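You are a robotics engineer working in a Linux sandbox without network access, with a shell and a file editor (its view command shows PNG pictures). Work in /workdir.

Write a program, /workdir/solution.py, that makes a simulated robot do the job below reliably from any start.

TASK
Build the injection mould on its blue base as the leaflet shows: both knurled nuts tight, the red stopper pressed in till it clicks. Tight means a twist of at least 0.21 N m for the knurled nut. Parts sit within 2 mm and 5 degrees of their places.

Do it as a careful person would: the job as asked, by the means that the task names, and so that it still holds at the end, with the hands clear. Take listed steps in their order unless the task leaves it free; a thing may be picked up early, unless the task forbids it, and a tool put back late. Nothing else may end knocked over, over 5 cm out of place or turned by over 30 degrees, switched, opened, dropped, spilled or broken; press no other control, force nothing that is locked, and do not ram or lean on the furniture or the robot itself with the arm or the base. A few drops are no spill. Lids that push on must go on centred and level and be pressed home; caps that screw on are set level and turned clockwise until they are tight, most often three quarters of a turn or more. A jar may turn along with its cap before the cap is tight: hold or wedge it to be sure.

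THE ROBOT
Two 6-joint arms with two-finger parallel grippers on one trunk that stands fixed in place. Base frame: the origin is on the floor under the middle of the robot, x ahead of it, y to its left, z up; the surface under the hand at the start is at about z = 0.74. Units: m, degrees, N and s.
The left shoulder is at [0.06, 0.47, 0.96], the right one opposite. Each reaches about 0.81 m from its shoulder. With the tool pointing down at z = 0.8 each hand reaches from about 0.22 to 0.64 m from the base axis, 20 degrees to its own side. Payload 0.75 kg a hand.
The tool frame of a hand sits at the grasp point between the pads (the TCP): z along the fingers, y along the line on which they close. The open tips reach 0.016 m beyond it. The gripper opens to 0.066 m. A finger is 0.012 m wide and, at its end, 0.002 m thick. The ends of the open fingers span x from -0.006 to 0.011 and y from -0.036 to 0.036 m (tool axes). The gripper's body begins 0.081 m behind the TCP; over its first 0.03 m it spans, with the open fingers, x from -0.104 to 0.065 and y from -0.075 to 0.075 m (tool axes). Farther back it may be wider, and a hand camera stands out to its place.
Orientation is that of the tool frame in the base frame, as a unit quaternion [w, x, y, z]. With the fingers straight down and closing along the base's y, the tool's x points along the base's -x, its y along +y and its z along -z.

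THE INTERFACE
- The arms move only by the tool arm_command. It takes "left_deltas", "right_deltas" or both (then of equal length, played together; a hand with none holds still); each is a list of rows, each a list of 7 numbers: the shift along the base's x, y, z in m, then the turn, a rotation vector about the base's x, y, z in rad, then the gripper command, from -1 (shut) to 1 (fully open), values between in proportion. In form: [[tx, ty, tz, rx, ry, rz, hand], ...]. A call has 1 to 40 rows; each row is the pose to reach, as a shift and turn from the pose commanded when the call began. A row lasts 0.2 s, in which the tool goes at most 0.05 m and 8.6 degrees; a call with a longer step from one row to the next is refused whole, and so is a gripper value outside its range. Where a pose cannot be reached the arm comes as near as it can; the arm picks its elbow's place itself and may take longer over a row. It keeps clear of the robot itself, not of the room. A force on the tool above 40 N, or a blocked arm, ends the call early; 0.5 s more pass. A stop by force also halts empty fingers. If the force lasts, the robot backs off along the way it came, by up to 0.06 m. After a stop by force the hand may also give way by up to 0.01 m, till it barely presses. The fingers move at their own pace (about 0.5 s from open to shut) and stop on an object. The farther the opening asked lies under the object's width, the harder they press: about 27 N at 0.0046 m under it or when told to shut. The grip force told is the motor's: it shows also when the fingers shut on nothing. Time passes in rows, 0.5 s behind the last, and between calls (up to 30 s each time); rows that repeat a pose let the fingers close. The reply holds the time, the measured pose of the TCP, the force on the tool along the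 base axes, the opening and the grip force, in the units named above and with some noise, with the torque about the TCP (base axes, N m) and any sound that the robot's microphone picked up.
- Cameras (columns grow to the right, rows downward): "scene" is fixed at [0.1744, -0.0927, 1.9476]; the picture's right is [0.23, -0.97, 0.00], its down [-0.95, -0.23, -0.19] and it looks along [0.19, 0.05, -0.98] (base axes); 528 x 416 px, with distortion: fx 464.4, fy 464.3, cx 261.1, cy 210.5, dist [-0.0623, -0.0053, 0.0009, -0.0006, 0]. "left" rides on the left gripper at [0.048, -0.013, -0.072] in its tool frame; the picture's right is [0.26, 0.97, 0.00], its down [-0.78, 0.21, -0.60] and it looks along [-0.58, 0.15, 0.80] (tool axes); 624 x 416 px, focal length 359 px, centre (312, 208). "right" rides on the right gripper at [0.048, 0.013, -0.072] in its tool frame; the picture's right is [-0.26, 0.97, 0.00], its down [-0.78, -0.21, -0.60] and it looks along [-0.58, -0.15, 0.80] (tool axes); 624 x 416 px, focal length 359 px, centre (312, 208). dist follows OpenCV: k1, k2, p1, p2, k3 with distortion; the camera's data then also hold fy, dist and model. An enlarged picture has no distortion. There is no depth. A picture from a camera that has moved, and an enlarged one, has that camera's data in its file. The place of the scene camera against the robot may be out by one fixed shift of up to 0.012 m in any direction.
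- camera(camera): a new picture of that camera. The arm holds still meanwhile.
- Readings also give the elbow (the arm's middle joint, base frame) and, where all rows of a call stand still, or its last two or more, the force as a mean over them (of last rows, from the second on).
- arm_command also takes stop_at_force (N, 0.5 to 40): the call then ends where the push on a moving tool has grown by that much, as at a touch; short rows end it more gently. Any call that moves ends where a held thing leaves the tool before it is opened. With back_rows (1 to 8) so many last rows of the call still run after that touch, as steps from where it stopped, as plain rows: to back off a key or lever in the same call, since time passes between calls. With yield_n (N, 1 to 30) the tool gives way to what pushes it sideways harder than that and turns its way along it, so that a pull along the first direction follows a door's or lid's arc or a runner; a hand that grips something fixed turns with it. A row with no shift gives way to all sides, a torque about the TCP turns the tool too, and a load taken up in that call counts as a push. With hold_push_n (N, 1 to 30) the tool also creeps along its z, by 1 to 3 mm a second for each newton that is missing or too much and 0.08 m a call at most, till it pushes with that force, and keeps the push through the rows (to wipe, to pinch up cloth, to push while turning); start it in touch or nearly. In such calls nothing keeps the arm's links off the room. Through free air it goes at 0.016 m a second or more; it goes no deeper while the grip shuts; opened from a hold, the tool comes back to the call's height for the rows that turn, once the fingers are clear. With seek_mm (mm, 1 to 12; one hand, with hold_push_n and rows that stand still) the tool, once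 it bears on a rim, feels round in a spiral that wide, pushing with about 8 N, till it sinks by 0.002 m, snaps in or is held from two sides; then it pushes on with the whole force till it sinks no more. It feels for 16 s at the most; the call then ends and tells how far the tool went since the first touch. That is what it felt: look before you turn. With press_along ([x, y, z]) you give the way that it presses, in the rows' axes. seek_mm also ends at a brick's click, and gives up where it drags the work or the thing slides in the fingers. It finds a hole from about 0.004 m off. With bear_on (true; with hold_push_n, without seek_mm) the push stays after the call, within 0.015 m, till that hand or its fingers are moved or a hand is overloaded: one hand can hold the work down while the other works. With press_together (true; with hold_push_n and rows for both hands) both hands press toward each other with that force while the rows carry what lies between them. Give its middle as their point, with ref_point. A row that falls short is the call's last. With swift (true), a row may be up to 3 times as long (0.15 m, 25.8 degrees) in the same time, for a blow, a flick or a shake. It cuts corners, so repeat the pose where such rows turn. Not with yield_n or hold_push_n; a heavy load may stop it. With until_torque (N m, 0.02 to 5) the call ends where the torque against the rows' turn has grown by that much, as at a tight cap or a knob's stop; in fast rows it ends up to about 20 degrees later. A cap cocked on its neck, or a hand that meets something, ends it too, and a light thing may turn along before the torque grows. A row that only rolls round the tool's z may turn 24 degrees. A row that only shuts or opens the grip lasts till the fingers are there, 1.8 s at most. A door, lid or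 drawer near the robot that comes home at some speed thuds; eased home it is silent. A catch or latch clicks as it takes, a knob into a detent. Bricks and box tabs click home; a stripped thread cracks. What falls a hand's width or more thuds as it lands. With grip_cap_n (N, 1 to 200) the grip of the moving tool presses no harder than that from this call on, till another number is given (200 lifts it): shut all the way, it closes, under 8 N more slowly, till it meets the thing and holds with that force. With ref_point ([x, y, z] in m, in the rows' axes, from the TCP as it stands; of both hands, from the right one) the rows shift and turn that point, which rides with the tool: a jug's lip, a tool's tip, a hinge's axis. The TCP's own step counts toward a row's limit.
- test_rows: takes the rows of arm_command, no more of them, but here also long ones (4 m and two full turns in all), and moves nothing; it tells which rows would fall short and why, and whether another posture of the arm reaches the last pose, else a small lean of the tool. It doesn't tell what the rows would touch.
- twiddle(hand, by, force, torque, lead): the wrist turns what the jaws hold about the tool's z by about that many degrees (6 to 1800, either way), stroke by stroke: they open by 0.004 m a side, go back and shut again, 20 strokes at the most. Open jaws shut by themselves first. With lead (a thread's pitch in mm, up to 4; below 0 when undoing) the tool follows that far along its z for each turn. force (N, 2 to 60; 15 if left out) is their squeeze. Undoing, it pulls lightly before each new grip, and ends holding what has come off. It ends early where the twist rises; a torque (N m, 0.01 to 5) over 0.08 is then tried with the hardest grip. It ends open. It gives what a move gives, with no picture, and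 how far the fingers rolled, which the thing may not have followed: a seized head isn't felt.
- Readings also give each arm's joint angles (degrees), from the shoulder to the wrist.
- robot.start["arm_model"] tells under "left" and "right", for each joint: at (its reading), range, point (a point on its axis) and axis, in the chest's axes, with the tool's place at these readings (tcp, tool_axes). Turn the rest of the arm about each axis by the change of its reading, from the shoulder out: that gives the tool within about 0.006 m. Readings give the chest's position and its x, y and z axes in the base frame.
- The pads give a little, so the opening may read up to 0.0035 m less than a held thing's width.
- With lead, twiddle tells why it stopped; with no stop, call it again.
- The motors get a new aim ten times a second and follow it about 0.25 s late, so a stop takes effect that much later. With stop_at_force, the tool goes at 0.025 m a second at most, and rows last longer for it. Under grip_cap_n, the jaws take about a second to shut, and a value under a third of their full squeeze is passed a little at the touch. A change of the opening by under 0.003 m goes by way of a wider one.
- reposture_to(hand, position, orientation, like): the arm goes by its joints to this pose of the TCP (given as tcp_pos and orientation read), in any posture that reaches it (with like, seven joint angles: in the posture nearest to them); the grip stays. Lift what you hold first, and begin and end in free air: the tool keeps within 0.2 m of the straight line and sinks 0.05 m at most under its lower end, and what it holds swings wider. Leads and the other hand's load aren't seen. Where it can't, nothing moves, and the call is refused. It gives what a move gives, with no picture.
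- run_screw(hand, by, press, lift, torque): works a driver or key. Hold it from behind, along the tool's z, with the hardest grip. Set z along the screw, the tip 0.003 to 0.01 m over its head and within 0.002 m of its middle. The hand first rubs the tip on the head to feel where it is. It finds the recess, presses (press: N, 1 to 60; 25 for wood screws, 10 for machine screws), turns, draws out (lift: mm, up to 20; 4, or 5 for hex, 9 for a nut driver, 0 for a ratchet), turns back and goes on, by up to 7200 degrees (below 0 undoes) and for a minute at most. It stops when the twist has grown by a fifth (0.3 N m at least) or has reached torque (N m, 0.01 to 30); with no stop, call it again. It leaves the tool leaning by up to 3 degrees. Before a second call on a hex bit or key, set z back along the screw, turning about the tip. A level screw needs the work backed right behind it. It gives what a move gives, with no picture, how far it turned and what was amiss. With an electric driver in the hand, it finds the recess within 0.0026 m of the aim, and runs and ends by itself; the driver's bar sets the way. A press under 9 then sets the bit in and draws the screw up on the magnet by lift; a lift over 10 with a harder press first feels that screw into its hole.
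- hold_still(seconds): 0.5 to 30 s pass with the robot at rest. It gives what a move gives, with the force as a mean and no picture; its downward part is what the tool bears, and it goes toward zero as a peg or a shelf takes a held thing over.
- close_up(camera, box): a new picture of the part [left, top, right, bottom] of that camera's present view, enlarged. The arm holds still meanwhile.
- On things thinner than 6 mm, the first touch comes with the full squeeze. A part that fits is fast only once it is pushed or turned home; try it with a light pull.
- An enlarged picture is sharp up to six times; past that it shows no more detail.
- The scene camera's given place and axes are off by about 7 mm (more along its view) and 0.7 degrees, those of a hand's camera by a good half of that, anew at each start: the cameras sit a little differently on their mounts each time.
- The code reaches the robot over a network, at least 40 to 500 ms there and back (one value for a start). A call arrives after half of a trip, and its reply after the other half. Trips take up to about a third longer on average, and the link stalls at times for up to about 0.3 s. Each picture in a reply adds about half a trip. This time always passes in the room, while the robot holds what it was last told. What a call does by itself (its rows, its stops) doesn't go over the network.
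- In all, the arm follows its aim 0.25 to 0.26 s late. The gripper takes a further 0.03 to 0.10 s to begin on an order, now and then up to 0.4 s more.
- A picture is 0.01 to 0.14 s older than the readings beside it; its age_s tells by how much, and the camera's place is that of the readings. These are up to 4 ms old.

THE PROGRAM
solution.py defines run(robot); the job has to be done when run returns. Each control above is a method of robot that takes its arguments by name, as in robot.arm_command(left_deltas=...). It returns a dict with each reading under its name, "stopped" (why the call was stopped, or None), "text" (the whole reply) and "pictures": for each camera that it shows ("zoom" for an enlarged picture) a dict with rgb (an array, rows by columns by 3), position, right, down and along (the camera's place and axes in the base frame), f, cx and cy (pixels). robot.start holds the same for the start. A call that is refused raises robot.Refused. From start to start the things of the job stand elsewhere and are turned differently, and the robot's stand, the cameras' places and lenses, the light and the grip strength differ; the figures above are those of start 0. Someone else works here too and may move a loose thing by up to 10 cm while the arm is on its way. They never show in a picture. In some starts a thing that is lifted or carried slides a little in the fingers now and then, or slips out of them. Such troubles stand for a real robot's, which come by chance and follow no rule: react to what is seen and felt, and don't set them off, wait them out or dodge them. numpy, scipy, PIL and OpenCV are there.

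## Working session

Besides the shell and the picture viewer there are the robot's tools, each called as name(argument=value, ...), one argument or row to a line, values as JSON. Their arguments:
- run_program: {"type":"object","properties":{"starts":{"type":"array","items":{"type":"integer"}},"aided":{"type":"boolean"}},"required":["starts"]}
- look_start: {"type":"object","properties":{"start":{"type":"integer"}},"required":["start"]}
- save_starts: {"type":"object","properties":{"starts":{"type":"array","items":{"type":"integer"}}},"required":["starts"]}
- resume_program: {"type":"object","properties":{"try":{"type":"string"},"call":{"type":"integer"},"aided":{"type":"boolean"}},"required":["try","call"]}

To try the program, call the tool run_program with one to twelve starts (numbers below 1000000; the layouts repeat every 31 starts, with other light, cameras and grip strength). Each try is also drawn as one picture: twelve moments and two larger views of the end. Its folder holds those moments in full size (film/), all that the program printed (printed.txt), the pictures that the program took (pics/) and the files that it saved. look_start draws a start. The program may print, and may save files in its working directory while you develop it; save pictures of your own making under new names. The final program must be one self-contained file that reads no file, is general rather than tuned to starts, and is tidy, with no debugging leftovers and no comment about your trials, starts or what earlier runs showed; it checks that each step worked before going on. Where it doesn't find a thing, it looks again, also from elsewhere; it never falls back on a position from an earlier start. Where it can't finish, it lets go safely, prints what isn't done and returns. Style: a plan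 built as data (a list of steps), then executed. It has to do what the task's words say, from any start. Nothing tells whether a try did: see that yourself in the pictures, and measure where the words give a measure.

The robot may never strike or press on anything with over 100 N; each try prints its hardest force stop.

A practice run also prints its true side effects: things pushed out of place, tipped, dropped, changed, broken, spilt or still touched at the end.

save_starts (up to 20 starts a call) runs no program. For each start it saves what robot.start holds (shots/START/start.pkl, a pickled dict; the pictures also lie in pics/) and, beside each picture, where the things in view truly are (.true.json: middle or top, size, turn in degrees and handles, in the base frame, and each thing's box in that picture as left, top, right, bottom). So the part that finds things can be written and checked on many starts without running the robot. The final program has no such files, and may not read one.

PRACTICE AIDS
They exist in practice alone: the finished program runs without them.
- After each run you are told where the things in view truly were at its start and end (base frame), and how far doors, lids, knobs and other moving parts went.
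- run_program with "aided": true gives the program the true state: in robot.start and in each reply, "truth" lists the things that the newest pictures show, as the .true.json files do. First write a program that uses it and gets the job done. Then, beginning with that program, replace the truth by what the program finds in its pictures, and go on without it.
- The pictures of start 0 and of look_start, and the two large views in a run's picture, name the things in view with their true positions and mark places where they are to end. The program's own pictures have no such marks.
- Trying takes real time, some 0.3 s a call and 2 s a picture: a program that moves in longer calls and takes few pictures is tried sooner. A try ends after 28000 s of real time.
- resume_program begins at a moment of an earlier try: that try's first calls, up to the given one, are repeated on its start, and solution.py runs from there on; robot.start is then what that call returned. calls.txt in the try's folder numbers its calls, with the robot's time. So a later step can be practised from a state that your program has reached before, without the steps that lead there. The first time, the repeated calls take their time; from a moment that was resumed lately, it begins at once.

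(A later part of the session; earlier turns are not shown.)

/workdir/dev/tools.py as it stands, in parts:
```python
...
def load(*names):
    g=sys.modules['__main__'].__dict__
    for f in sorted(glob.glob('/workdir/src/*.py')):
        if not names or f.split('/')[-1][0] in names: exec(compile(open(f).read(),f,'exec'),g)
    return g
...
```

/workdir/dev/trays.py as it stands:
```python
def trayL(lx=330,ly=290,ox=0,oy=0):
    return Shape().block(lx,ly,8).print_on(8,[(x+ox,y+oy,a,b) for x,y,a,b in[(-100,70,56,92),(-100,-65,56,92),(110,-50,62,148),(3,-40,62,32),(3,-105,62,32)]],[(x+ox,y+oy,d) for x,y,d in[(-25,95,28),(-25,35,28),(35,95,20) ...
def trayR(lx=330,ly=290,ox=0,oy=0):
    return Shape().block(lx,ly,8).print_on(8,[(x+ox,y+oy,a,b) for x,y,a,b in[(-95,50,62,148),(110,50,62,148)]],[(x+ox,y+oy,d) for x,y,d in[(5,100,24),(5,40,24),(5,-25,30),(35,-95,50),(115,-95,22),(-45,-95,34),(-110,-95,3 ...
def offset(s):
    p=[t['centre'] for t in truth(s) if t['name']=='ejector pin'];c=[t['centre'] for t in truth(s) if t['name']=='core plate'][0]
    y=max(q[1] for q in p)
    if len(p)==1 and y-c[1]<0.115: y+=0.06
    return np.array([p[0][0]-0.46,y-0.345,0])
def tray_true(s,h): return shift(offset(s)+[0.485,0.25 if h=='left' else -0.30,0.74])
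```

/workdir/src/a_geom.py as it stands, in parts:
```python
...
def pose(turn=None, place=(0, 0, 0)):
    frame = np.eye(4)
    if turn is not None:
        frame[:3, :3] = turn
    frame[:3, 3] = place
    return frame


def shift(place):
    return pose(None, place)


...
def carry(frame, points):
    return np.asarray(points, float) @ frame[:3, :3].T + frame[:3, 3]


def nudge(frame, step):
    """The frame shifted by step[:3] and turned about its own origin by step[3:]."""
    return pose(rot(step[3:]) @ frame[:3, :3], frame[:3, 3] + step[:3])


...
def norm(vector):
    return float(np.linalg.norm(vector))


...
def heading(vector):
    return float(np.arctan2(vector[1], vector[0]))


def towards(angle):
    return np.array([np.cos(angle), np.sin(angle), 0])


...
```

```bash
cd /workdir; cat > /tmp/b.py <<'EOF'
import sys;sys.path.insert(0,'dev')
from tools import *
load();exec(open('dev/trays.py').read())
from scipy.optimize import least_squares
D=pickle.load(open('/tmp/cal.pkl','rb'))
def q_of(h,j):
    sg=-1 if h=='left' else 1
    return np.radians([sg*j[0],j[1],j[3],sg*j[4],j[5],sg*j[6]])
def chain(h,q):
    sg=-1 if h=='left' else 1
    p0=np.array([0.06,-sg*0.47,0.96]);R1=rot(Z*q[0]);R2=R1@rot(Y*q[1]);p1=p0+R2@[0.06,0,0.3];R3=R2@rot(Y*q[2]);p2=p1+R3@[0,0,0.3]
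    R4=R3@rot(Z*q[3]);R5=R4@rot(Y*q[4]);R6=R5@rot(Z*q[5])
    return pose(R6,p2+R6@[0,0,0.1997]),np.array([p0,p0,p1,p2,p2,p2]),np.array([Z,R1[:,1],R1[:,1],R3[:,2],R4[:,1],R5[:,2]])
def tool(r,h):
    q=r[h+'_orientation'];return pose(Rotation.from_quat(q[1:]+q[:1]).as_matrix(),r[h+'_tcp_pos'])
for s in (0,4,8):
  for h in('left','right'):
    d=[x for x in D if x[0]==s and x[1]==h]
    M=[inv(tool(x[2],h))@x[3] for x in d];m=nudge(M[0],np.median([gap(a,M[0]) for a in M],0))
    def res(p,raw=False):
        o=[]
        for x in d:
            q=q_of(h,x[2][h+'_joint angles']);T,P,A=chain(h,q)
            pts=[(P[2]+P[0])/2,(P[2]+P[3])/2,P[3]+0.4*(T[:3,3]-P[3])];ms=[0.8,0.75,0.8]
            tq=np.array([sum(np.cross(c-P[j],-9.8*mm*Z)@A[j] for c,mm in list(zip(pts,ms))[[0,0,1,2,2,2][j]:]) for j in range(6)])
            T2=chain(h,q+p[:6]*DEG+p[12:18]*DEG*tq)[0]
            C=T2@inv(T)@x[3]@pose(rot(p[9:12]*DEG),p[6:9]*MM)
            if raw: 
                g=gap(C,x[4]);o.append(np.r_[g[:3]/MM,g[3:]/DEG,(carry(C,[0,0,.2])-carry(x[4],[0,0,.2]))/MM])
            else:
                o.append(np.r_[(carry(C,[0,0,.2])-carry(x[4],[0,0,.2]))/MM/0.4,gap(C,x[4])[3:]/DEG/0.2])
        return np.array(o) if raw else np.r_[np.ravel(o),p/np.r_[[4]*6,[4]*3,[.5]*3,[.5]*6]]
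    r=least_squares(res,np.zeros(18));R=res(r.x,True)
    print(s,h,'off',r.x[:6].round(2),'cam',r.x[6:12].round(1),'flex',r.x[13:17].round(2),'rms',R.std(0).round(2), 'mount sd',(np.std([gap(a,m) for a in M],0)[:3]/MM).round(2))
    if s==0 and h=='left': print(R.round(2))
EOF
python3 /tmp/b.py
```

```text
0 left off [-1.02  1.03 -0.74  2.97  0.08 -3.26] cam [-4.5 -2.6 -1.4 -0.5  0.3  0.2] flex [-0.1   0.09 -0.57 -0.05] rms [1.03 1.52 1.04 0.31 0.19 0.14 0.69 0.72 0.5 ] mount sd [0.35 0.48 0.2 ]
[[-0.75  2.09  1.38 -0.28  0.08 -0.02 -0.98  1.21  1.02]
 [ 1.48 -2.44  0.02  0.6   0.21  0.08  0.78 -0.51  0.13]
 [ 2.04 -0.14  0.19  0.19  0.16 -0.16  1.65  0.24  0.13]
 [-1.08  1.46  0.29 -0.23 -0.14 -0.12 -0.55  0.59  0.29]
 [-1.25  0.99 -0.98 -0.28 -0.29 -0.17 -0.33 -0.13 -0.58]
 [ 0.08  0.74 -0.49 -0.25 -0.01  0.05  0.14  0.1  -0.25]
 [-1.04  2.98 -2.19 -0.64 -0.16  0.12 -0.35  1.18 -0.89]
 [-0.21  0.37  0.89 -0.26  0.05  0.08 -0.5  -0.24  0.31]
 [ 0.24  1.58  0.59 -0.3   0.18  0.   -0.25  0.78  0.01]
 [ 0.85  0.44  1.54 -0.12  0.43 -0.23  0.21 -0.44  0.23]
 [ 0.31 -1.78 -0.6   0.02 -0.05  0.25  0.27 -1.21 -0.48]]
0 right off [ 2.25  0.08 -1.08 -5.97  0.06 -0.74] cam [ 1.6 -0.2  1.6 -0.4 -0.5 -0.5] flex [-0.03  0.49 -1.29  0.55] rms [1.4  1.16 0.96 0.27 0.28 0.09 0.77 1.01 0.62] mount sd [0.13 0.11 0.15]
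4 left off [-1.96 -0.77  0.64  4.44 -2.22 -1.18] cam [ 0.9  0.2 -2.3 -0.5  0.1  0.1] flex [ 0.03  0.18 -0.85 -0.54] rms [1.55 0.98 0.94 0.2  0.2  0.17 0.9  0.76 0.8 ] mount sd [0.47 0.53 0.19]
4 right off [-1.66 -1.34 -0.67  4.52 -2.36  0.46] cam [ -0.2  -3.3 -11.6  -0.2   0.1   0.1] flex [ 0.08  0.66 -0.66 -0.14] rms [1.43 1.97 0.86 0.17 0.33 0.15 0.63 1.45 0.62] mount sd [0.36 0.2  0.16]
8 left off [ 0.36  1.61 -1.8   0.31  1.85 -1.35] cam [ 0.5  0.9  5.  -0.2 -0.2 -0.2] flex [-0.15  0.18  0.13  0.52] rms [0.78 1.26 0.66 0.19 0.17 0.09 0.51 0.9  0.53] mount sd [0.49 0.38 0.22]
8 right off [-1.01 -1.53 -0.17  3.27 -2.38  2.31] cam [  3.7  -0.5 -10.4  -0.2   0.2   0.1] flex [ 0.11  0.52 -0.67  0.1 ] rms [1.2  2.39 1.31 0.27 0.27 0.14 0.72 1.56 0.9 ] mount sd [0.19 0.17 0.2 ]
```

```bash
cd /workdir; cat > src/d_kin.py <<'EOF'


# ---------------------------------------------------------------- kinematics

DOWN = np.diag([-1.0, 1.0, -1.0])


def hand_turn(yaw, lean=0.0):
    """Fingers down, the camera behind them as seen along yaw; a positive lean swings the tips forward."""
    return rot(Z * yaw) @ rot(-Y * lean) @ DOWN


class Linkage:
    """An arm with a waist, a shoulder, an elbow and a ball wrist, measured from the robot's own model."""

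    def __init__(self, model, chest):
        points, axes, at = np.array(model["point"]) + chest, np.array(model["axis"]), np.array(model["at"]) * DEG
        self.side = np.sign(axes[0, 2])
        self.shoulder = points[1]
        self.upper, self.fore = norm(points[3] - points[1]), norm(points[5] - points[3])
        self.hand = norm(np.array(model["tcp"]) + chest - points[5])
        self.crook = np.arctan2((points[3] - points[1]) @ towards(self.side * at[0]), points[3, 2] - points[1, 2]) - at[1]
        self.limits = np.delete(np.array(model["range"]), 2, 0) * DEG

    def chain(self, q):
        """The tool's pose, and a point on and the direction of each joint's axis."""
        waist = rot(Z * q[0])
        elbow = self.shoulder + self.upper * waist @ [np.sin(q[1] + self.crook), 0, np.cos(q[1] + self.crook)]
        fore = waist @ rot(Y * (q[1] + q[2])) @ rot(Z * q[3])
        wrist = elbow + self.fore * fore[:, 2]
        tool = fore @ rot(Y * q[4]) @ rot(Z * q[5])
        return (pose(tool, wrist + self.hand * tool[:, 2]),
                np.array([self.shoulder, self.shoulder, elbow, wrist, wrist, wrist]),
                np.array([Z, waist[:, 1], waist[:, 1], fore[:, 2], fore[:, 1], tool[:, 2]]))

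    def tool(self, q):
        return self.chain(q)[0]

    def jacobian(self, q):
        tool, points, axes = self.chain(q)
        return np.vstack([np.cross(axes, tool[:3, 3] - points).T, axes.T])

    def slack(self, tool):
        """How much farther the arm could stretch at this pose."""
        return self.upper + self.fore - norm(tool[:3, 3] - self.hand * tool[:3, 2] - self.shoulder)

    def angles(self, tool):
        span = tool[:3, 3] - self.hand * tool[:3, 2] - self.shoulder
        bend = np.arccos(np.clip((span @ span - self.upper ** 2 - self.fore ** 2) / (2 * self.upper * self.fore), -1, 1))
        lift = (np.arctan2(norm(span[:2]), span[2])
                - np.arctan2(self.fore * np.sin(bend), self.upper + self.fore * np.cos(bend)))
        w = (rot(Z * heading(span)) @ rot(Y * (lift + bend))).T @ tool[:3, :3]
        return np.array([heading(span), lift - self.crook, bend + self.crook, np.arctan2(w[1, 2], w[0, 2]),
                         np.arccos(np.clip(w[2, 2], -1, 1)), np.arctan2(w[2, 1], -w[2, 0])])
EOF
cat > dev/x1.py <<'EOF'
import pickle,time
LOG=[]
class A1:
    def __init__(s,robot,h):
        s.r=robot;s.h=h;s.last=robot.start;s.k=Linkage(robot.start['arm_model'][h],robot.start['chest position']);s.cmd=s.m();s.g=1
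    def m(s):
        q=s.last[s.h+'_orientation'];return pose(Rotation.from_quat(q[1:]+q[:1]).as_matrix(),s.last[s.h+'_tcp_pos'])
    def play(s,Ts,g=None,tag='',**kw):
        s.g=s.g if g is None else g
        r=s.r.arm_command(**{s.h+'_deltas':[[float(x) for x in gap(T,s.cmd)]+[s.g] for T in Ts]},**kw);s.last=r;s.cmd=Ts[-1]
        if r['stopped']: print(r['stopped']);s.cmd=s.m()
        LOG.append((tag,s.h,s.cmd,s.m(),{k:v for k,v in r.items() if k not in('text',)}));return r
    def go(s,T,g=None,hold=0,step=0.04,**kw):
        d=gap(T,s.cmd);n=int(max(1,np.ceil(norm(d[:3])/step),np.ceil(norm(d[3:])/DEG/8)))
        return s.play([nudge(s.cmd,d*min(1,k/n)) for k in range(1,n+1+hold)],g,**kw)
    def pic(s,box=None):
        r=s.r.camera(camera=s.h) if box is None else s.r.close_up(camera=s.h,box=box)
        LOG.append(('pic',s.h,s.cmd,s.m(),r));return r
def save(): pickle.dump(LOG,open('log.pkl','wb'))
EOF
cat src/[a-d]*.py dev/x1.py > solution.py; cat >> solution.py <<'EOF'
def run(robot):
    rng=np.random.default_rng(1)
    B=robot.start['truth'][0];c=np.array(B['centre']);ax=towards(B['yaw']*DEG)
    L=A1(robot,'left');R=A1(robot,'right')
    if c[0]>0.45:
        R.go(pose(hand_turn(0),[0.3,-0.3,1.05]))
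        T0=pose(hand_turn(-80*DEG,15*DEG),[0.38,0.0,0.90]) if c[1]<-0.02 else pose(hand_turn(0,0),[0.40,0.2,0.86])
        L.go(T0);q0=L.k.angles(T0)
        for k in range(4): L.play([T0],tag='hold')
        for a in [.2,.4,.6,.8,1,1.4,1.8,1.6,1.4,1.2,1,.8,.6,.4,.2,0,-.4,-.8,-1.2,-1.2,-1.2,-1,-.8,-.6,-.4,-.2,0,.2,.4]:
            L.play([L.k.tool(q0+a*DEG)],tag='ramp')
        for amp in (0.6,1.0):
          for k in range(6):
            L.go(nudge(T0,np.r_[rng.normal(0,.01,3),rng.normal(0,.02,3)]),tag='away')
            L.play([T0],tag='back')
            sg=np.array([1,1,-1,1,1,1])
            L.play([L.k.tool(q0+sg*amp*a*DEG) for a in(1,-.85,.7,-.55,.4,-.25,0)],tag='dither%.1f'%amp)
    else:
        L.go(pose(hand_turn(0),[0.3,0.3,1.05]))
        P=c+0.058*ax;P[2]=0.835;Rr=hand_turn(B['yaw']*DEG+np.pi)
        R.go(pose(Rr,P+0.08*Z),hold=2);R.pic();R.go(pose(Rr,P),hold=2);R.pic();R.go(R.cmd,g=-1,hold=2);R.pic()
        def rep(t): print(t,(gap(R.m(),R.cmd)[:3]/MM).round(1),R.last['right_ft_force'],R.last['right_moment'],R.last['right_grip_width'],R.last['right_grasp_force'],[(x['centre'],x['yaw'],x['tilt']) for x in R.last['truth'] if x['name']=='mould base'])
        rep('grip')
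        for k in range(4): R.go(shift([-0.02,0,0])@R.cmd,step=0.01,hold=1);rep('drag')
        R.pic()
        for k in range(5): R.go(shift([0,0,0.01])@R.cmd,step=0.01,hold=1);rep('up')
        R.pic()
        for k in range(5): R.go(shift([0,0,-0.01])@R.cmd,step=0.01,hold=1);rep('down')
        R.go(R.cmd,g=1);R.go(shift([0,0,0.1])@R.cmd);R.pic()
    save()
EOF
```

```text
(no output)
```

run_program(
  starts=[0,1,17],
  aided=true,
)

```text
start 0: the program ran to its end; ended at 73 s after 71 calls; force stops 0; side effects: none; picture: runs/008_start0/film.png
truly, at the start (base frame, m): mould base middle [0.519, -0.026, 0.803], turned -92.0 degrees; ejector plate middle [0.383, 0.091, 0.751], turned 140.0 degrees; retainer plate middle [0.38, 0.319, 0.752], turned -90.0 degrees; core plate middle [0.59, 0.198, 0.756], turned -90.0 degrees; cavity plate middle [0.359, -0.31, 0.758], turned 9.0 degrees; top plate middle [0.591, -0.488, 0.746], turned -178.0 degrees; spacer block middle [0.484, 0.119, 0.769], turned -163.0 degrees; ejector pin middle [0.455, 0.343, 0.779], turned -90.0 degrees; return spring middle [0.531, 0.155, 0.759], turned -46.0 degrees; core insert middle [0.486, 0.451, 0.749], turned -25.0 degrees; guide bush middle [0.487, -0.466, 0.749], turned 179.0 degrees; spacer block middle [0.377, 0.461, 0.761], turned 106.0 degrees; ejector pin middle [0.455, 0.283, 0.779], turned -90.0 degrees; return spring middle [0.46, 0.405, 0.751], turned -112.0 degrees; core insert middle [0.681, 0.418, 0.749], turned -166.0 degrees; guide bush middle [0.664, -0.191, 0.755], turned 69.0 degrees
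truly, at the end (base frame, m): mould base middle [0.519, -0.026, 0.803], turned -92.0 degrees; ejector plate middle [0.383, 0.091, 0.751], turned 140.0 degrees; retainer plate middle [0.38, 0.319, 0.752], turned -90.0 degrees; core plate middle [0.59, 0.198, 0.756], turned -90.0 degrees; cavity plate middle [0.359, -0.31, 0.758], turned 9.0 degrees; top plate middle [0.591, -0.488, 0.746], turned -178.0 degrees; spacer block middle [0.484, 0.119, 0.769], turned -163.0 degrees; ejector pin middle [0.455, 0.343, 0.779], turned -90.0 degrees; return spring middle [0.531, 0.155, 0.759], turned -46.0 degrees; core insert middle [0.486, 0.451, 0.749], turned -25.0 degrees; guide bush middle [0.487, -0.466, 0.749], turned 179.0 degrees; spacer block middle [0.377, 0.461, 0.761], turned 106.0 degrees; ejector pin middle [0.455, 0.283, 0.779], turned -90.0 degrees; return spring middle [0.46, 0.405, 0.751], turned -112.0 degrees; core insert middle [0.681, 0.418, 0.749], turned -166.0 degrees; guide bush middle [0.664, -0.191, 0.755], turned 69.0 degrees

start 1: the program ran to its end; ended at 77 s after 71 calls; force stops 0; side effects: none; picture: runs/008_start1/film.png
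truly, at the start (base frame, m): mould base middle [0.518, -0.015, 0.803], turned -84.0 degrees; ejector plate middle [0.336, 0.093, 0.751], turned -84.0 degrees; retainer plate middle [0.445, 0.457, 0.744], turned 44.0 degrees; core plate middle [0.595, 0.2, 0.756], turned -90.0 degrees; cavity plate middle [0.39, -0.25, 0.758], turned -90.0 degrees; top plate middle [0.566, -0.325, 0.754], turned 80.0 degrees; spacer block middle [0.4, 0.08, 0.766], turned 169.0 degrees; ejector pin middle [0.46, 0.345, 0.779], turned -90.0 degrees; return spring middle [0.659, 0.311, 0.751], turned -143.0 degrees; core insert middle [0.544, 0.3, 0.757], turned 39.0 degrees; guide bush middle [0.648, -0.252, 0.763], turned -25.0 degrees; spacer block middle [0.345, -0.026, 0.761], turned -103.0 degrees; ejector pin middle [0.46, 0.285, 0.779], turned -90.0 degrees; return spring middle [0.575, 0.106, 0.759], turned -56.0 degrees; core insert middle [0.71, 0.313, 0.749], turned 22.0 degrees; guide bush middle [0.679, -0.436, 0.755], turned 78.0 degrees
truly, at the end (base frame, m): mould base middle [0.518, -0.015, 0.803], turned -84.0 degrees; ejector plate middle [0.336, 0.093, 0.751], turned -84.0 degrees; retainer plate middle [0.445, 0.457, 0.744], turned 44.0 degrees; core plate middle [0.595, 0.2, 0.756], turned -90.0 degrees; cavity plate middle [0.39, -0.25, 0.758], turned -90.0 degrees; top plate middle [0.566, -0.325, 0.754], turned 80.0 degrees; spacer block middle [0.4, 0.08, 0.766], turned 169.0 degrees; ejector pin middle [0.46, 0.345, 0.779], turned -90.0 degrees; return spring middle [0.659, 0.311, 0.751], turned -143.0 degrees; core insert middle [0.544, 0.3, 0.757], turned 39.0 degrees; guide bush middle [0.648, -0.252, 0.763], turned -25.0 degrees; spacer block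 middle [0.345, -0.026, 0.761], turned -103.0 degrees; ejector pin middle [0.46, 0.285, 0.779], turned -90.0 degrees; return spring middle [0.575, 0.106, 0.759], turned -56.0 degrees; core insert middle [0.71, 0.313, 0.749], turned 22.0 degrees; guide bush middle [0.679, -0.436, 0.755], turned 78.0 degrees

start 17: the program ran to its end; ended at 32 s after 26 calls; force stops 0; side effects: none; picture: runs/008_start17/film.png
truly, at the start (base frame, m): mould base middle [0.438, -0.136, 0.803], turned -90.0 degrees; ejector plate middle [0.335, 0.085, 0.753], turned -90.0 degrees; retainer plate middle [0.335, 0.22, 0.752], turned -90.0 degrees; core plate middle [0.545, 0.1, 0.756], turned -90.0 degrees; cavity plate middle [0.335, -0.415, 0.758], turned -4.0 degrees; top plate middle [0.545, -0.35, 0.754], turned -90.0 degrees; spacer block middle [0.301, -0.088, 0.761], turned 65.0 degrees; ejector pin middle [0.41, 0.245, 0.779], turned -90.0 degrees; return spring middle [0.314, 0.313, 0.751], turned 84.0 degrees; core insert middle [0.49, 0.068, 0.757], turned 4.0 degrees; guide bush middle [0.461, -0.484, 0.763], turned -114.0 degrees; spacer block middle [0.439, 0.016, 0.769], turned 117.0 degrees; return spring middle [0.63, 0.234, 0.751], turned 147.0 degrees; core insert middle [0.381, 0.322, 0.749], turned 129.0 degrees; guide bush middle [0.346, -0.554, 0.755], turned 125.0 degrees; sprue bush middle [0.282, -0.159, 0.756], turned 109.0 degrees
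truly, at the end (base frame, m): mould base middle [0.38, -0.153, 0.806], turned -125.0 degrees; ejector plate middle [0.335, 0.085, 0.753], turned -90.0 degrees; retainer plate middle [0.335, 0.22, 0.752], turned -90.0 degrees; core plate middle [0.545, 0.1, 0.756], turned -90.0 degrees; cavity plate middle [0.335, -0.415, 0.758], turned -4.0 degrees; top plate middle [0.545, -0.35, 0.754], turned -90.0 degrees; spacer block middle [0.301, -0.088, 0.761], turned 65.0 degrees; ejector pin middle [0.41, 0.245, 0.779], turned -90.0 degrees; return spring middle [0.314, 0.313, 0.751], turned 84.0 degrees; core insert middle [0.49, 0.068, 0.757], turned 4.0 degrees; guide bush middle [0.461, -0.484, 0.763], turned -114.0 degrees; spacer block middle [0.439, 0.016, 0.769], turned 117.0 degrees; ejector pin middle [0.41, 0.185, 0.779], turned -90.0 degrees; return spring middle [0.63, 0.234, 0.751], turned 147.0 degrees; core insert middle [0.381, 0.322, 0.749], turned 129.0 degrees; guide bush middle [0.346, -0.554, 0.755], turned 125.0 degrees
grip [-0.5 -1.6  0.7] [-0.9, -1.5, 0.2] [0.05, 0.01, 0.03] 0.0119 33.1 [([0.438, -0.136, 0.803], -90.0, 0)]
drag [11.8 -4.9  0.7] [13.2, 5.6, 0.8] [0.0, 0.41, 0.07] 0.0119 33.4 [([0.434, -0.139, 0.803], -93.0, 0)]
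drag [14.6 -9.1  0.5] [14.2, 3.7, 1.8] [-0.02, 0.35, 0.07] 0.0119 32.9 [([0.424, -0.143, 0.803], -100.0, 0)]
drag [ 14.8 -11.6   0.3] [13.5, 2.3, 1.0] [-0.07, 0.37, -0.04] 0.0119 33.1 [([0.412, -0.147, 0.803], -108.0, 0)]
drag [ 12.9 -11.4   0.1] [12.5, 1.0, -0.7] [-0.08, 0.39, 0.01] 0.0119 33.0 [([0.398, -0.149, 0.803], -117.0, 0)]
up [  4.7 -10.1  -9.5] [8.7, 2.1, -10.2] [0.07, 0.03, 0.04] 0.0117 33.1 [([0.393, -0.15, 0.803], -120.0, 0)]
up [ -4.   -7.6 -18.6] [5.0, 4.7, -18.1] [-0.03, -0.34, 0.02] 0.0117 33.1 [([0.387, -0.149, 0.803], -124.0, 0)]
up [ -7.7  -8.2 -25. ] [4.9, 3.8, -21.2] [0.05, -0.34, 0.03] 0.0117 33.2 [([0.384, -0.151, 0.805], -125.0, 1)]
up [ -9.7  -8.5 -27.6] [4.4, 3.5, -20.5] [0.09, -0.09, 0.01] 0.0117 32.9 [([0.382, -0.152, 0.808], -125.0, 3)]
up [-10.5  -8.8 -28.2] [3.8, 4.2, -21.8] [-0.01, 0.07, 0.0] 0.0112 33.2 [([0.381, -0.152, 0.809], -126.0, 4)]
down [-10.9  -9.7 -19. ] [-0.3, -2.0, -11.7] [-0.04, 0.19, 0.01] 0.0117 32.8 [([0.38, -0.153, 0.809], -126.0, 4)]
down [-12.  -11.2 -12.7] [-5.1, -4.2, -4.2] [-0.08, 0.0, 0.04] 0.0117 32.9 [([0.38, -0.154, 0.806], -126.0, 2)]
down [-11.6 -11.1  -3.2] [-10.7, -10.3, 11.4] [-0.3, 0.15, 0.03] 0.0117 33.5 [([0.38, -0.154, 0.806], -126.0, 2)]
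down [-10.7  -8.8   4. ] [-11.4, -9.4, 15.2] [-0.24, 0.38, -0.01] 0.0117 32.8 [([0.381, -0.154, 0.806], -125.0, 2)]
down [-9.3 -5.2  7.4] [-8.9, -7.7, 17.0] [-0.29, 0.51, -0.12] 0.0117 33.0 [([0.382, -0.154, 0.806], -125.0, 2)]
```

```bash
cd /workdir; cat > /tmp/a.py <<'EOF'
import sys;sys.path.insert(0,'dev')
from tools import *
load()
st=pickle.load(open('shots/0/start.pkl','rb'));K=Linkage(st['arm_model']['left'],st['chest position'])
print(K.upper,K.fore,K.hand,K.crook/DEG)
Ls=[pickle.load(open(f'runs/008_start{s}/log.pkl','rb')) for s in(0,1)]
f=lambda a:' '.join('%5.2f'%x for x in a)
for a,b in list(zip(*Ls))[1:]:
    if a[0]=='away':continue
    o=a[0][:9].ljust(9)
    for l,L in((a,Ls[0]),(b,Ls[1])):
        q0=K.angles(L[1][2]);c=(K.angles(l[2])-q0)/DEG;m=(K.angles(l[3])-q0)/DEG
        o+=('%5.1f'%c[0] if l is a else '')+' | '+f(m)
    print(o)
EOF
python3 /tmp/a.py
```

```text
0.3058207645010392 0.30001883274221297 0.1997517959869195 11.235945459645114
           0.0 |  0.40 -0.38  0.62 -1.56  1.30  0.71 |  0.07 -1.43  0.68 -0.29 -0.04 -0.02
hold       0.0 |  0.46 -0.31  0.49 -1.69  1.35  0.81 |  0.13 -1.34  0.80 -0.48 -0.23  0.15
hold       0.0 |  0.46 -0.34  0.58 -1.68  1.18  0.82 |  0.14 -1.35  0.85 -0.48 -0.27  0.15
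hold       0.0 |  0.47 -0.32  0.55 -1.68  1.20  0.83 |  0.10 -1.32  0.83 -0.38 -0.21  0.06
hold       0.0 |  0.47 -0.30  0.49 -1.67  1.24  0.83 |  0.10 -1.32  0.88 -0.38 -0.25  0.06
ramp       0.2 |  0.52 -0.17  0.55 -1.74  1.28  0.91 |  0.14 -1.24  1.28 -0.50 -0.23  0.28
ramp       0.4 |  0.73  0.27  0.24 -1.55  1.91  1.02 |  0.16 -1.03  1.23 -0.08 -0.11  0.32
ramp       0.6 |  0.84  0.36  0.42 -0.92  1.93  1.43 |  0.56 -0.62  1.42 -0.04  0.19  0.81
ramp       0.8 |  1.16  0.46  0.40 -0.88  2.04  1.74 |  0.59 -0.59  1.79  0.30  0.16  0.90
ramp       1.0 |  1.30  0.93  0.26 -0.83  2.66  1.77 |  1.00 -0.38  1.90  0.25  0.66  1.33
ramp       1.4 |  1.55  1.50  0.43 -0.11  3.15  1.97 |  1.41  0.21  1.92  0.71  1.05  1.50
ramp       1.8 |  2.11  1.51  1.11  0.01  3.38  2.44 |  1.75  0.33  2.77  1.13  1.19  2.19
ramp       1.6 |  2.11  1.59  1.23 -0.10  3.06  2.51 |  1.73  0.53  2.76  1.13  1.57  2.07
ramp       1.4 |  2.10  1.65  1.11 -0.10  3.11  2.49 |  1.74  0.60  2.58  0.96  1.28  1.93
ramp       1.2 |  2.12  1.63  1.14 -0.29  2.72  2.52 |  1.74  0.53  2.35  0.72  1.29  1.94
ramp       1.0 |  1.93  1.66  1.06 -0.82  2.31  2.44 |  1.59  0.60  2.21  0.52  0.81  1.78
ramp       0.8 |  1.62  1.61  1.11 -0.73  1.93  2.29 |  1.27  0.56  2.26  0.44  0.47  1.49
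ramp       0.6 |  1.33  1.64  0.58 -0.94  1.88  1.95 |  1.08  0.54  1.91  0.06  0.32  1.28
ramp       0.4 |  1.30  1.63 -0.01 -1.23  2.28  1.80 |  0.87  0.46  1.61 -0.01  0.38  0.99
ramp       0.2 |  1.11  1.60 -0.03 -1.40  1.94  1.76 |  0.62  0.23  1.55 -0.12  0.03  0.68
ramp       0.0 |  1.04  1.58 -0.55 -1.54  2.09  1.76 |  0.41  0.22  1.25 -0.38 -0.12  0.61
ramp      -0.4 |  0.49  1.04 -0.59 -1.86  1.19  0.93 | -0.01 -0.10  0.82 -0.73 -0.48  0.36
ramp      -0.8 |  0.10  0.67 -0.62 -2.35  0.50  0.88 | -0.26 -0.50  0.16 -1.27 -0.68 -0.07
ramp      -1.2 | -0.37  0.17 -0.78 -2.73  0.11  0.09 | -0.78 -0.79 -0.06 -1.37 -1.15 -0.43
ramp      -1.2 | -0.39  0.14 -0.80 -2.70  0.04  0.06 | -0.79 -0.87 -0.08 -1.39 -1.21 -0.55
ramp      -1.2 | -0.33  0.12 -0.87 -2.83  0.12  0.15 | -0.80 -0.94  0.01 -1.41 -1.38 -0.54
ramp      -1.0 | -0.37  0.06 -0.92 -2.76  0.00  0.10 | -0.78 -0.88 -0.15 -1.47 -1.04 -0.49
ramp      -0.8 | -0.37  0.11 -1.06 -2.38  0.65  0.15 | -0.83 -0.88 -0.22 -1.24 -0.66 -0.55
ramp      -0.6 | -0.33  0.15 -1.17 -2.16  0.89  0.18 | -0.78 -0.89 -0.21 -1.24 -0.66 -0.50
ramp      -0.4 | -0.10  0.14 -1.14 -2.05  1.40  0.26 | -0.78 -0.92  0.27 -0.75 -0.91 -0.63
ramp      -0.2 |  0.19  0.09 -0.94 -2.11  1.19  0.60 | -0.34 -0.89  0.56 -0.89 -0.73 -0.00
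ramp       0.0 |  0.28  0.17 -0.98 -1.85  1.57  0.74 | -0.24 -0.88  0.56 -0.46 -0.29 -0.01
ramp       0.2 |  0.50  0.17 -0.36 -1.67  1.52  1.04 | -0.07 -0.87  0.90 -0.13 -0.26  0.10
ramp       0.4 |  0.71  0.42 -0.33 -1.33  1.80  1.22 |  0.29 -0.81  0.98 -0.25  0.10  0.64
back       0.0 |  0.69 -0.08  0.06 -1.75  1.50  1.36 |  0.56 -0.84  1.14 -0.77 -0.38  0.84
dither0.6  0.0 |  0.67  0.29 -0.51 -1.64  1.94  1.25 |  0.29 -0.85  1.15 -0.48 -0.33  0.07
back       0.0 |  0.70  0.12  0.02 -1.45  1.34  0.71 |  0.29 -0.98  1.17 -0.35  0.01  0.13
dither0.6  0.0 |  0.73  0.56 -0.56 -1.59  1.97  1.31 |  0.29 -0.81  1.04 -0.37 -0.19  0.37
back       0.0 |  0.19  0.53  0.01 -1.58  1.58  1.00 | -0.24 -0.80  1.72 -0.23 -0.49 -0.12
dither0.6  0.0 |  0.65  0.48 -0.67 -1.74  1.86  1.03 |  0.16 -0.79  1.23 -0.16 -0.26  0.24
back       0.0 |  0.39  0.51 -0.57 -1.74  1.33  0.65 |  0.15 -0.79  1.21 -0.62 -0.11  0.23
dither0.6  0.0 |  0.44  0.58 -0.66 -1.69  1.53  1.08 |  0.21 -0.76  0.98 -0.37 -0.18  0.63
back       0.0 |  0.80  0.59 -0.65 -1.60  1.64  0.83 |  0.13 -1.04  1.20 -0.56 -0.11  0.07
dither0.6  0.0 |  0.82  0.59 -0.76 -1.52  1.80  1.21 |  0.27 -0.80  0.94 -0.66 -0.15  0.60
back       0.0 |  1.07  1.22 -0.27 -1.71  1.37  1.00 |  0.16  0.50  0.11 -0.08  0.21 -0.14
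dither0.6  0.0 |  0.80  1.18 -0.16 -1.73  1.41  1.31 |  0.22 -0.04  0.81 -0.60 -0.29  0.41
back       0.0 |  0.42  1.43 -0.52 -1.37  1.28  0.97 | -0.01 -0.03  0.54 -0.46 -0.38  0.34
dither1.0  0.0 |  0.87  1.21 -0.17 -1.70  1.07  1.48 |  0.24 -0.16  0.81 -0.60 -0.18  0.31
back       0.0 |  0.32  1.72 -0.88 -1.53  1.57  1.06 | -0.31 -0.05  0.33 -0.35 -0.08  0.10
dither1.0  0.0 |  0.80  1.09 -0.05 -1.59  1.29  1.18 |  0.32 -0.06  0.82 -0.47 -0.05  0.56
back       0.0 |  0.86  0.43  0.12 -1.78  1.43  1.59 |  0.54 -0.34  0.93 -0.70 -0.19  1.01
dither1.0  0.0 |  0.83  0.55 -0.44 -1.78  1.38  1.45 |  0.34 -0.36  0.96 -0.60 -0.13  0.42
back       0.0 |  0.47  1.84 -1.18 -1.37  1.65  0.82 | -0.14 -0.29  0.42 -0.48 -0.16  0.11
dither1.0  0.0 |  0.66  1.27 -0.45 -1.42  1.50  0.95 |  0.29 -0.36  0.85 -0.35 -0.29  0.24
back       0.0 |  0.86  1.05 -0.18 -1.98  1.42  1.52 |  0.67 -0.43  1.73 -0.76 -0.64  0.84
dither1.0  0.0 |  0.60  1.06 -0.28 -1.63  1.40  1.06 |  0.31 -0.41  1.00 -0.54 -0.37  0.47
back       0.0 |  0.96  0.95 -0.43 -1.85  1.81  1.61 |  0.51  0.32  1.09 -0.67 -0.12  0.63
dither1.0  0.0 |  0.69  0.90 -0.05 -1.45  1.61  1.08 |  0.33 -0.27  1.08 -0.70 -0.41  0.34
```

```bash
cd /workdir; cat > /tmp/a.py <<'EOF'
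import sys;sys.path.insert(0,'dev')
from tools import *
load()
st=pickle.load(open('shots/0/start.pkl','rb'));K=Linkage(st['arm_model']['left'],st['chest position'])
for s in (0,1):
    L=pickle.load(open(f'runs/008_start{s}/log.pkl','rb'))[1:]
    E=np.array([(K.angles(l[3])-K.angles(l[2]))/DEG for l in L])
    tau=np.array([K.jacobian(K.angles(l[3])).T@np.r_[l[4]['left_ft_force'],l[4]['left_moment']] for l in L])
    for j in range(6):
        p=np.polyfit(E[:,j],tau[:,j],1);print(s,j,'kp/deg %.2f zero at %.2f corr %.2f  E sd %.2f tau range %.2f %.2f resid %.2f'%(p[0],-p[1]/p[0],np.corrcoef(E[:,j],tau[:,j])[0,1],E[:,j].std(),*np.percentile(tau[:,j],[5,95]),(tau[:,j]-np.polyval(p,E[:,j])).std()))
    if s==1:
        for l,e,t in list(zip(L,E,tau))[:24]: print(l[0],e.round(2),t.round(2),(gap(l[3],l[2])[:3]/MM).round(1),l[4]['time_s'])
EOF
python3 /tmp/a.py
```

```text
0 0 kp/deg 0.45 zero at 0.73 corr 0.36  E sd 0.26 tau range -0.58 0.39 resid 0.30
0 1 kp/deg 0.33 zero at -0.06 corr 0.30  E sd 0.64 tau range -0.92 1.42 resid 0.67
0 2 kp/deg 1.49 zero at -0.43 corr 0.58  E sd 0.46 tau range -1.84 1.95 resid 0.97
0 3 kp/deg 0.08 zero at -1.58 corr 0.10  E sd 0.17 tau range -0.22 0.22 resid 0.14
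0 4 kp/deg 0.29 zero at 1.17 corr 0.08  E sd 0.23 tau range -1.48 1.34 resid 0.84
0 5 kp/deg 0.13 zero at 1.14 corr 0.86  E sd 0.33 tau range -0.08 0.08 resid 0.03
1 0 kp/deg 0.39 zero at 0.28 corr 0.43  E sd 0.27 tau range -0.39 0.37 resid 0.22
1 1 kp/deg 0.65 zero at -0.73 corr 0.67  E sd 0.57 tau range -0.74 1.01 resid 0.40
1 2 kp/deg 2.02 zero at 0.96 corr 0.81  E sd 0.34 tau range -1.38 1.46 resid 0.49
1 3 kp/deg 0.08 zero at -0.32 corr 0.11  E sd 0.18 tau range -0.22 0.17 resid 0.12
1 4 kp/deg 0.04 zero at 0.89 corr 0.02  E sd 0.21 tau range -0.90 0.86 resid 0.48
1 5 kp/deg 0.12 zero at 0.36 corr 0.74  E sd 0.30 tau range -0.08 0.07 resid 0.03
 [ 0.07 -1.43  0.68 -0.29 -0.04 -0.02] [-0.3  -0.88 -0.67 -0.12 -0.08 -0.03] [-1.5  0.7  7.7] 2.9
hold [ 0.13 -1.34  0.8  -0.48 -0.23  0.15] [-0.14 -0.64 -0.44 -0.1  -0.02 -0.06] [-1.7  0.8  6.5] 3.8
hold [ 0.14 -1.35  0.85 -0.48 -0.27  0.15] [-0.15 -0.47 -0.21 -0.08  0.1  -0.03] [-1.8  0.9  6.3] 4.6
hold [ 0.1  -1.32  0.83 -0.38 -0.21  0.06] [ 0.21 -0.71 -0.59  0.06 -0.09 -0.06] [-1.9  1.   6.2] 5.5
hold [ 0.1  -1.32  0.88 -0.38 -0.25  0.06] [-0.11 -0.58 -0.35 -0.06  0.05 -0.02] [-2.   1.1  6. ] 6.4
ramp [-0.06 -1.44  1.08 -0.7  -0.43  0.08] [-0.46 -0.11  0.26 -0.23  0.18 -0.06] [-3.6 -0.4  6. ] 7.2
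ramp [-0.24 -1.43  0.83 -0.48 -0.51 -0.08] [-0.82 -0.92 -0.77 -0.38 -0.21 -0.01] [-2.6 -2.   7. ] 8.1
ramp [-0.04 -1.22  0.82 -0.64 -0.41  0.21] [-0.31 -0.37 -0.01 -0.14  0.09 -0.01] [-2.5 -0.9  5.4] 8.9
ramp [-0.21 -1.39  0.99 -0.5  -0.64  0.1 ] [-0.21 -0.53 -0.55 -0.14 -0.1  -0.08] [-2.9 -1.6  6. ] 9.8
ramp [-0.   -1.38  0.9  -0.75 -0.34  0.33] [ 0.07 -0.18  0.3  -0.02  0.25 -0.05] [-2.9 -0.7  6.3] 10.6
ramp [ 0.01 -1.19  0.52 -0.69 -0.35  0.1 ] [-0.02 -0.64 -0.42 -0.14 -0.05 -0.11] [-1.  -1.8  6.4] 11.5
ramp [-0.05 -1.47  0.97 -0.67 -0.61  0.39] [-0.14 -0.57 -0.48 -0.15 -0.02 -0.08] [-2.3 -1.4  6.4] 12.3
ramp [ 0.13 -1.07  1.16 -0.47 -0.03  0.46] [-0.17  0.67  1.53 -0.11  0.74 -0.03] [-4.4  2.6  3. ] 13.3
ramp [ 0.34 -0.8   1.18 -0.44 -0.12  0.53] [-0.02  0.18  0.89  0.05  0.57  0.06] [-3.7  4.2  0.9] 14.1
ramp [ 0.53 -0.67  1.15 -0.48  0.1   0.74] [0.08 0.42 1.01 0.08 0.47 0.03] [-3.6  5.7  0.1] 15.0
ramp [ 0.59 -0.4   1.21 -0.48 -0.19  0.78] [-0.22  0.36  0.53 -0.06  0.23  0.05] [-3.3  6.  -2.2] 15.8
ramp [ 0.47 -0.24  1.46 -0.36 -0.33  0.69] [0.15 0.7  0.68 0.15 0.18 0.08] [-4.6  6.5 -4.5] 16.7
ramp [ 0.48 -0.06  1.31 -0.54 -0.28  0.68] [0.07 0.68 0.37 0.1  0.02 0.04] [-4.5  5.9 -5.3] 17.6
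ramp [ 0.47  0.06  1.21 -0.41 -0.02  0.59] [0.09 0.79 0.68 0.14 0.09 0.07] [-4.6  6.5 -5.7] 18.4
ramp [ 0.42  0.03  1.35 -0.32 -0.17  0.48] [ 0.16  0.76 -0.08  0.08 -0.31  0.04] [-4.8  6.5 -6.2] 19.3
ramp [ 0.41  0.22  1.25 -0.38 -0.12  0.61] [-0.1   1.11  0.66  0.06 -0.04  0.07] [-4.8  6.3 -7.2] 20.1
ramp [ 0.39  0.3   1.22 -0.33 -0.08  0.76] [-0.18  1.05  0.35  0.01 -0.13  0.1 ] [-4.8  6.3 -7.8] 21.0
ramp [ 0.54  0.3   0.96 -0.47  0.12  0.73] [ 0.4   0.74  0.15  0.21 -0.15  0.05] [-3.4  6.3 -6.8] 21.8
ramp [ 0.42  0.41  1.15 -0.17  0.05  0.77] [-0.09  0.97  0.52  0.06 -0.05  0.05] [-4.2  6.9 -8.6] 22.7
```

```bash
cd /workdir; cat src/[a-d]*.py dev/x1.py > solution.py; cat >> solution.py <<'EOF'
def run(robot):
    rng=np.random.default_rng(1)
    L=A1(robot,'left');R=A1(robot,'right')
    R.go(pose(hand_turn(0),[0.3,-0.3,1.05]))
    T0=pose(hand_turn(-80*DEG,10*DEG),[0.38,0.02,0.87])
    q=Rotation.from_matrix(T0[:3,:3]).as_quat()
    r=robot.reposture_to(hand='left',position=T0[:3,3].tolist(),orientation=[q[3],*q[:3]]);print(r['time_s'],r['stopped'],[k for k in r if 'left_' not in k and 'right_' not in k]);L.cmd=T0;L.last=r
    q0=L.k.angles(T0);I=np.eye(6)
    for k in range(3): L.play([T0],tag='hold')
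    for a in list(np.arange(1,21)*0.04)+list(0.8-np.arange(1,25)*0.04): L.play([L.k.tool(q0+a*DEG*I[0])],tag='j1')
    for k in range(30): L.play([shift(-Z*k*0.0007)@T0],tag='z')
    for k in range(6):
        L.go(shift([0.01,0.01,0.02])@T0,tag='away');L.go(T0,step=0.005,tag='rep')
    for k in range(3):
        r=robot.hold_still(seconds=1);L.last=r;LOG.append(('still','left',L.cmd,L.m(),r))
    for k in range(6):
        L.go(shift([0.01,0.01,0.02])@T0,tag='away');L.go(T0,tag='fast')
    save()
EOF
cat > /tmp/a.py <<'EOF'
import sys;sys.path.insert(0,'dev')
from tools import *
load()
st=pickle.load(open('shots/0/start.pkl','rb'));K=Linkage(st['arm_model']['left'],st['chest position'])
L=pickle.load(open(sorted(glob.glob('runs/*/log.pkl'))[-1],'rb'))[1:]
T0=L[0][2];q0=K.angles(T0)
for tag in('hold','j1','z','rep','still','fast'):
    S=[l for l in L if l[0]==tag];print(tag)
    M=np.array([(K.angles(l[3])-q0)/DEG for l in S]);C=np.array([(K.angles(l[2])-q0)/DEG for l in S]);P=np.array([gap(l[3],T0)[:3]/MM for l in S]);F=np.array([l[4]['left_ft_force'] for l in S])
    f=lambda a,p=2:' '.join('%.*f'%(p,x) for x in a)
    if tag=='j1':
        for j in range(3): print(f(M[:,j]))
        print('F',f(F@towards(q0[0]+np.pi/2),1))
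    elif tag=='z':
        for j in range(3): print('xyz'[j],f(P[:,j],1))
        for j in (1,2,4): print(j,f(M[:,j]),'cmd end',C[-1,j])
        print('Fz',f(F[:,2],1))
    else:
        for m,p,ff in zip(M,P,F): print(f(m),'|',f(p,1),'|',f(ff,1))
EOF
```

```text
(no output)
```

run_program(
  starts=[1],
  aided=true,
)

```text
start 1: the program ran to its end; ended at 100 s after 106 calls; force stops 0; side effects: none; picture: runs/009_start1/film.png
truly, at the start (base frame, m): mould base middle [0.518, -0.015, 0.803], turned -84.0 degrees; ejector plate middle [0.336, 0.093, 0.751], turned -84.0 degrees; retainer plate middle [0.445, 0.457, 0.744], turned 44.0 degrees; core plate middle [0.595, 0.2, 0.756], turned -90.0 degrees; cavity plate middle [0.39, -0.25, 0.758], turned -90.0 degrees; top plate middle [0.566, -0.325, 0.754], turned 80.0 degrees; spacer block middle [0.4, 0.08, 0.766], turned 169.0 degrees; ejector pin middle [0.46, 0.345, 0.779], turned -90.0 degrees; return spring middle [0.659, 0.311, 0.751], turned -143.0 degrees; core insert middle [0.544, 0.3, 0.757], turned 39.0 degrees; guide bush middle [0.648, -0.252, 0.763], turned -25.0 degrees; spacer block middle [0.345, -0.026, 0.761], turned -103.0 degrees; ejector pin middle [0.46, 0.285, 0.779], turned -90.0 degrees; return spring middle [0.575, 0.106, 0.759], turned -56.0 degrees; core insert middle [0.71, 0.313, 0.749], turned 22.0 degrees; guide bush middle [0.679, -0.436, 0.755], turned 78.0 degrees
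truly, at the end (base frame, m): mould base middle [0.518, -0.015, 0.803], turned -84.0 degrees; ejector plate middle [0.336, 0.093, 0.751], turned -84.0 degrees; retainer plate middle [0.445, 0.457, 0.744], turned 44.0 degrees; core plate middle [0.595, 0.2, 0.756], turned -90.0 degrees; cavity plate middle [0.39, -0.25, 0.758], turned -90.0 degrees; top plate middle [0.566, -0.325, 0.754], turned 80.0 degrees; spacer block middle [0.4, 0.08, 0.766], turned 169.0 degrees; ejector pin middle [0.46, 0.345, 0.779], turned -90.0 degrees; return spring middle [0.659, 0.311, 0.751], turned -143.0 degrees; core insert middle [0.544, 0.3, 0.757], turned 39.0 degrees; guide bush middle [0.648, -0.252, 0.763], turned -25.0 degrees; spacer block middle [0.345, -0.026, 0.761], turned -103.0 degrees; ejector pin middle [0.46, 0.285, 0.779], turned -90.0 degrees; return spring middle [0.575, 0.106, 0.759], turned -56.0 degrees; core insert middle [0.71, 0.313, 0.749], turned 22.0 degrees; guide bush middle [0.679, -0.436, 0.755], turned 78.0 degrees
3.1 None ['stopped', 'text', 'time_s', 'chest position', 'chest axes', 'truth', 'pictures']
```

```bash
cd /workdir; python3 /tmp/a.py
```

```text
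hold
0.31 0.51 0.91 0.02 -0.01 0.03 | -0.8 6.1 -9.9 | -3.1 4.2 0.2
0.31 0.53 0.88 0.02 0.00 0.03 | -0.8 6.0 -9.9 | -1.6 4.2 0.7
0.29 0.47 1.00 0.04 -0.17 0.01 | -0.8 5.9 -9.9 | -2.0 4.1 0.4
j1
0.28 0.27 0.26 0.26 0.26 0.26 0.26 0.23 0.24 0.24 0.24 0.25 0.25 0.26 0.26 0.28 0.28 0.29 0.25 0.45 0.46 0.46 0.47 0.47 0.48 0.47 0.48 0.51 0.47 0.46 0.46 0.49 0.48 0.48 0.48 0.47 0.42 0.42 0.34 0.34 0.33 0.26 0.24 0.17
0.50 0.52 0.51 0.51 0.53 0.53 0.54 0.67 0.62 0.62 0.62 0.64 0.64 0.66 0.67 0.70 0.87 0.87 0.90 0.97 0.97 0.97 0.98 1.01 1.00 1.02 1.00 0.96 0.97 0.96 0.96 1.00 0.99 0.97 0.97 0.97 0.95 0.99 0.93 0.94 0.95 1.04 0.97 0.90
0.94 0.91 0.86 0.86 0.83 0.83 0.84 0.59 0.69 0.70 0.70 0.68 0.68 0.66 0.63 0.58 0.40 0.41 0.35 0.19 0.20 0.20 0.18 0.12 0.15 0.13 0.16 0.27 0.27 0.30 0.30 0.42 0.45 0.51 0.51 0.55 0.62 0.52 0.61 0.58 0.55 0.33 0.48 0.60
F 0.2 0.3 -0.6 -0.9 0.1 -0.4 -0.7 -0.5 -0.3 -0.6 -0.6 -1.6 -0.7 -0.6 -0.6 -0.2 -0.2 0.5 -0.4 -0.7 -0.4 -0.4 -0.6 -0.7 -0.5 0.3 -0.1 -0.7 0.9 -0.6 0.6 -0.2 -0.0 1.0 -0.2 -0.0 -0.1 -0.2 0.3 0.5 0.2 -0.3 0.2 -0.1
z
x -1.5 -1.5 -1.4 -1.3 -1.2 -0.6 -0.4 -0.3 -0.3 -0.3 -0.4 -0.2 0.1 0.0 -0.1 0.0 0.1 -0.1 -0.2 -0.1 0.0 -0.1 -0.1 -0.2 -0.7 -0.6 -0.4 -0.5 -0.5 -0.6
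y 5.2 5.1 5.0 4.8 4.7 3.8 3.6 3.3 3.4 2.9 2.9 2.8 2.6 2.7 2.7 2.6 2.3 2.8 2.9 2.9 2.6 2.7 2.4 2.5 2.9 2.8 2.6 2.6 2.5 2.6
z -12.3 -12.2 -12.2 -12.2 -12.2 -12.3 -12.4 -12.5 -12.7 -13.6 -13.8 -14.7 -15.4 -15.6 -15.9 -16.3 -17.1 -18.6 -19.1 -19.0 -20.2 -20.4 -21.2 -21.4 -23.2 -23.4 -24.4 -24.6 -25.4 -25.7
1 0.99 1.00 1.03 1.06 1.09 1.09 1.06 1.07 1.07 1.22 1.22 1.32 1.29 1.42 1.36 1.42 1.47 1.55 1.62 1.56 1.64 1.62 1.73 1.72 1.80 1.77 1.91 1.91 1.99 1.98 cmd end 1.4441147266345677
2 0.49 0.45 0.39 0.34 0.29 0.34 0.42 0.43 0.48 0.38 0.42 0.41 0.63 0.43 0.59 0.56 0.65 0.80 0.77 0.85 0.97 1.03 0.99 1.06 1.26 1.37 1.32 1.36 1.37 1.44 cmd end 1.4456982865134478
4 0.28 0.31 0.34 0.33 0.36 -0.03 -0.22 -0.33 -0.37 -0.43 -0.47 -0.56 -0.97 -0.69 -0.89 -0.92 -1.17 -1.28 -1.23 -1.35 -1.65 -1.70 -1.77 -1.83 -2.00 -2.19 -2.28 -2.31 -2.41 -2.48 cmd end -2.8783145455493733
Fz 0.5 -0.6 -0.1 1.5 0.3 1.5 1.1 1.7 2.3 0.5 1.1 1.4 1.6 1.9 2.2 1.3 1.6 1.7 1.1 1.7 1.0 1.8 0.6 1.8 1.6 2.0 2.0 1.2 1.4 1.0
rep
0.38 0.73 -0.20 -0.03 0.53 0.29 | 1.6 3.6 -6.2 | 1.1 -1.1 1.3
0.37 0.72 -0.13 -0.03 0.47 0.30 | 1.5 3.7 -6.4 | 0.5 -0.7 1.3
0.33 0.76 -0.15 -0.05 0.56 0.25 | 0.9 3.6 -6.7 | 0.6 0.0 1.5
0.35 0.64 -0.10 -0.03 0.53 0.26 | 1.2 3.7 -5.8 | 0.6 -0.5 1.9
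0.31 0.60 -0.15 0.01 0.49 0.21 | 1.2 3.2 -5.2 | -0.1 -0.1 1.6
0.35 0.58 0.12 -0.01 0.25 0.27 | 1.2 3.8 -6.3 | 1.2 -1.2 1.6
still
0.33 0.57 0.23 -0.01 0.15 0.27 | 1.0 3.9 -6.8 | 1.5 -0.9 0.9
0.33 0.68 0.07 -0.06 0.42 0.26 | 0.6 4.0 -7.1 | 0.6 0.4 2.1
0.32 0.66 0.18 -0.06 0.33 0.26 | 0.4 4.1 -7.5 | 0.2 -1.4 1.8
fast
0.34 0.56 0.04 -0.02 0.35 0.43 | 1.2 3.7 -5.8 | 0.6 -0.6 1.4
0.36 0.67 0.07 -0.07 0.44 0.47 | 0.8 4.2 -7.0 | 0.7 -1.0 1.7
0.22 0.69 -0.01 -0.05 0.48 0.32 | -0.1 3.3 -6.8 | 0.9 -0.7 2.1
0.27 0.66 -0.20 -0.02 0.60 0.34 | 0.7 3.1 -5.5 | 0.5 -0.7 1.3
0.25 0.66 -0.23 0.00 0.52 0.31 | 0.9 2.7 -5.3 | 0.0 -0.8 1.6
0.35 0.71 -0.09 -0.04 0.45 0.44 | 1.2 3.6 -6.5 | 0.4 -1.1 1.7
```

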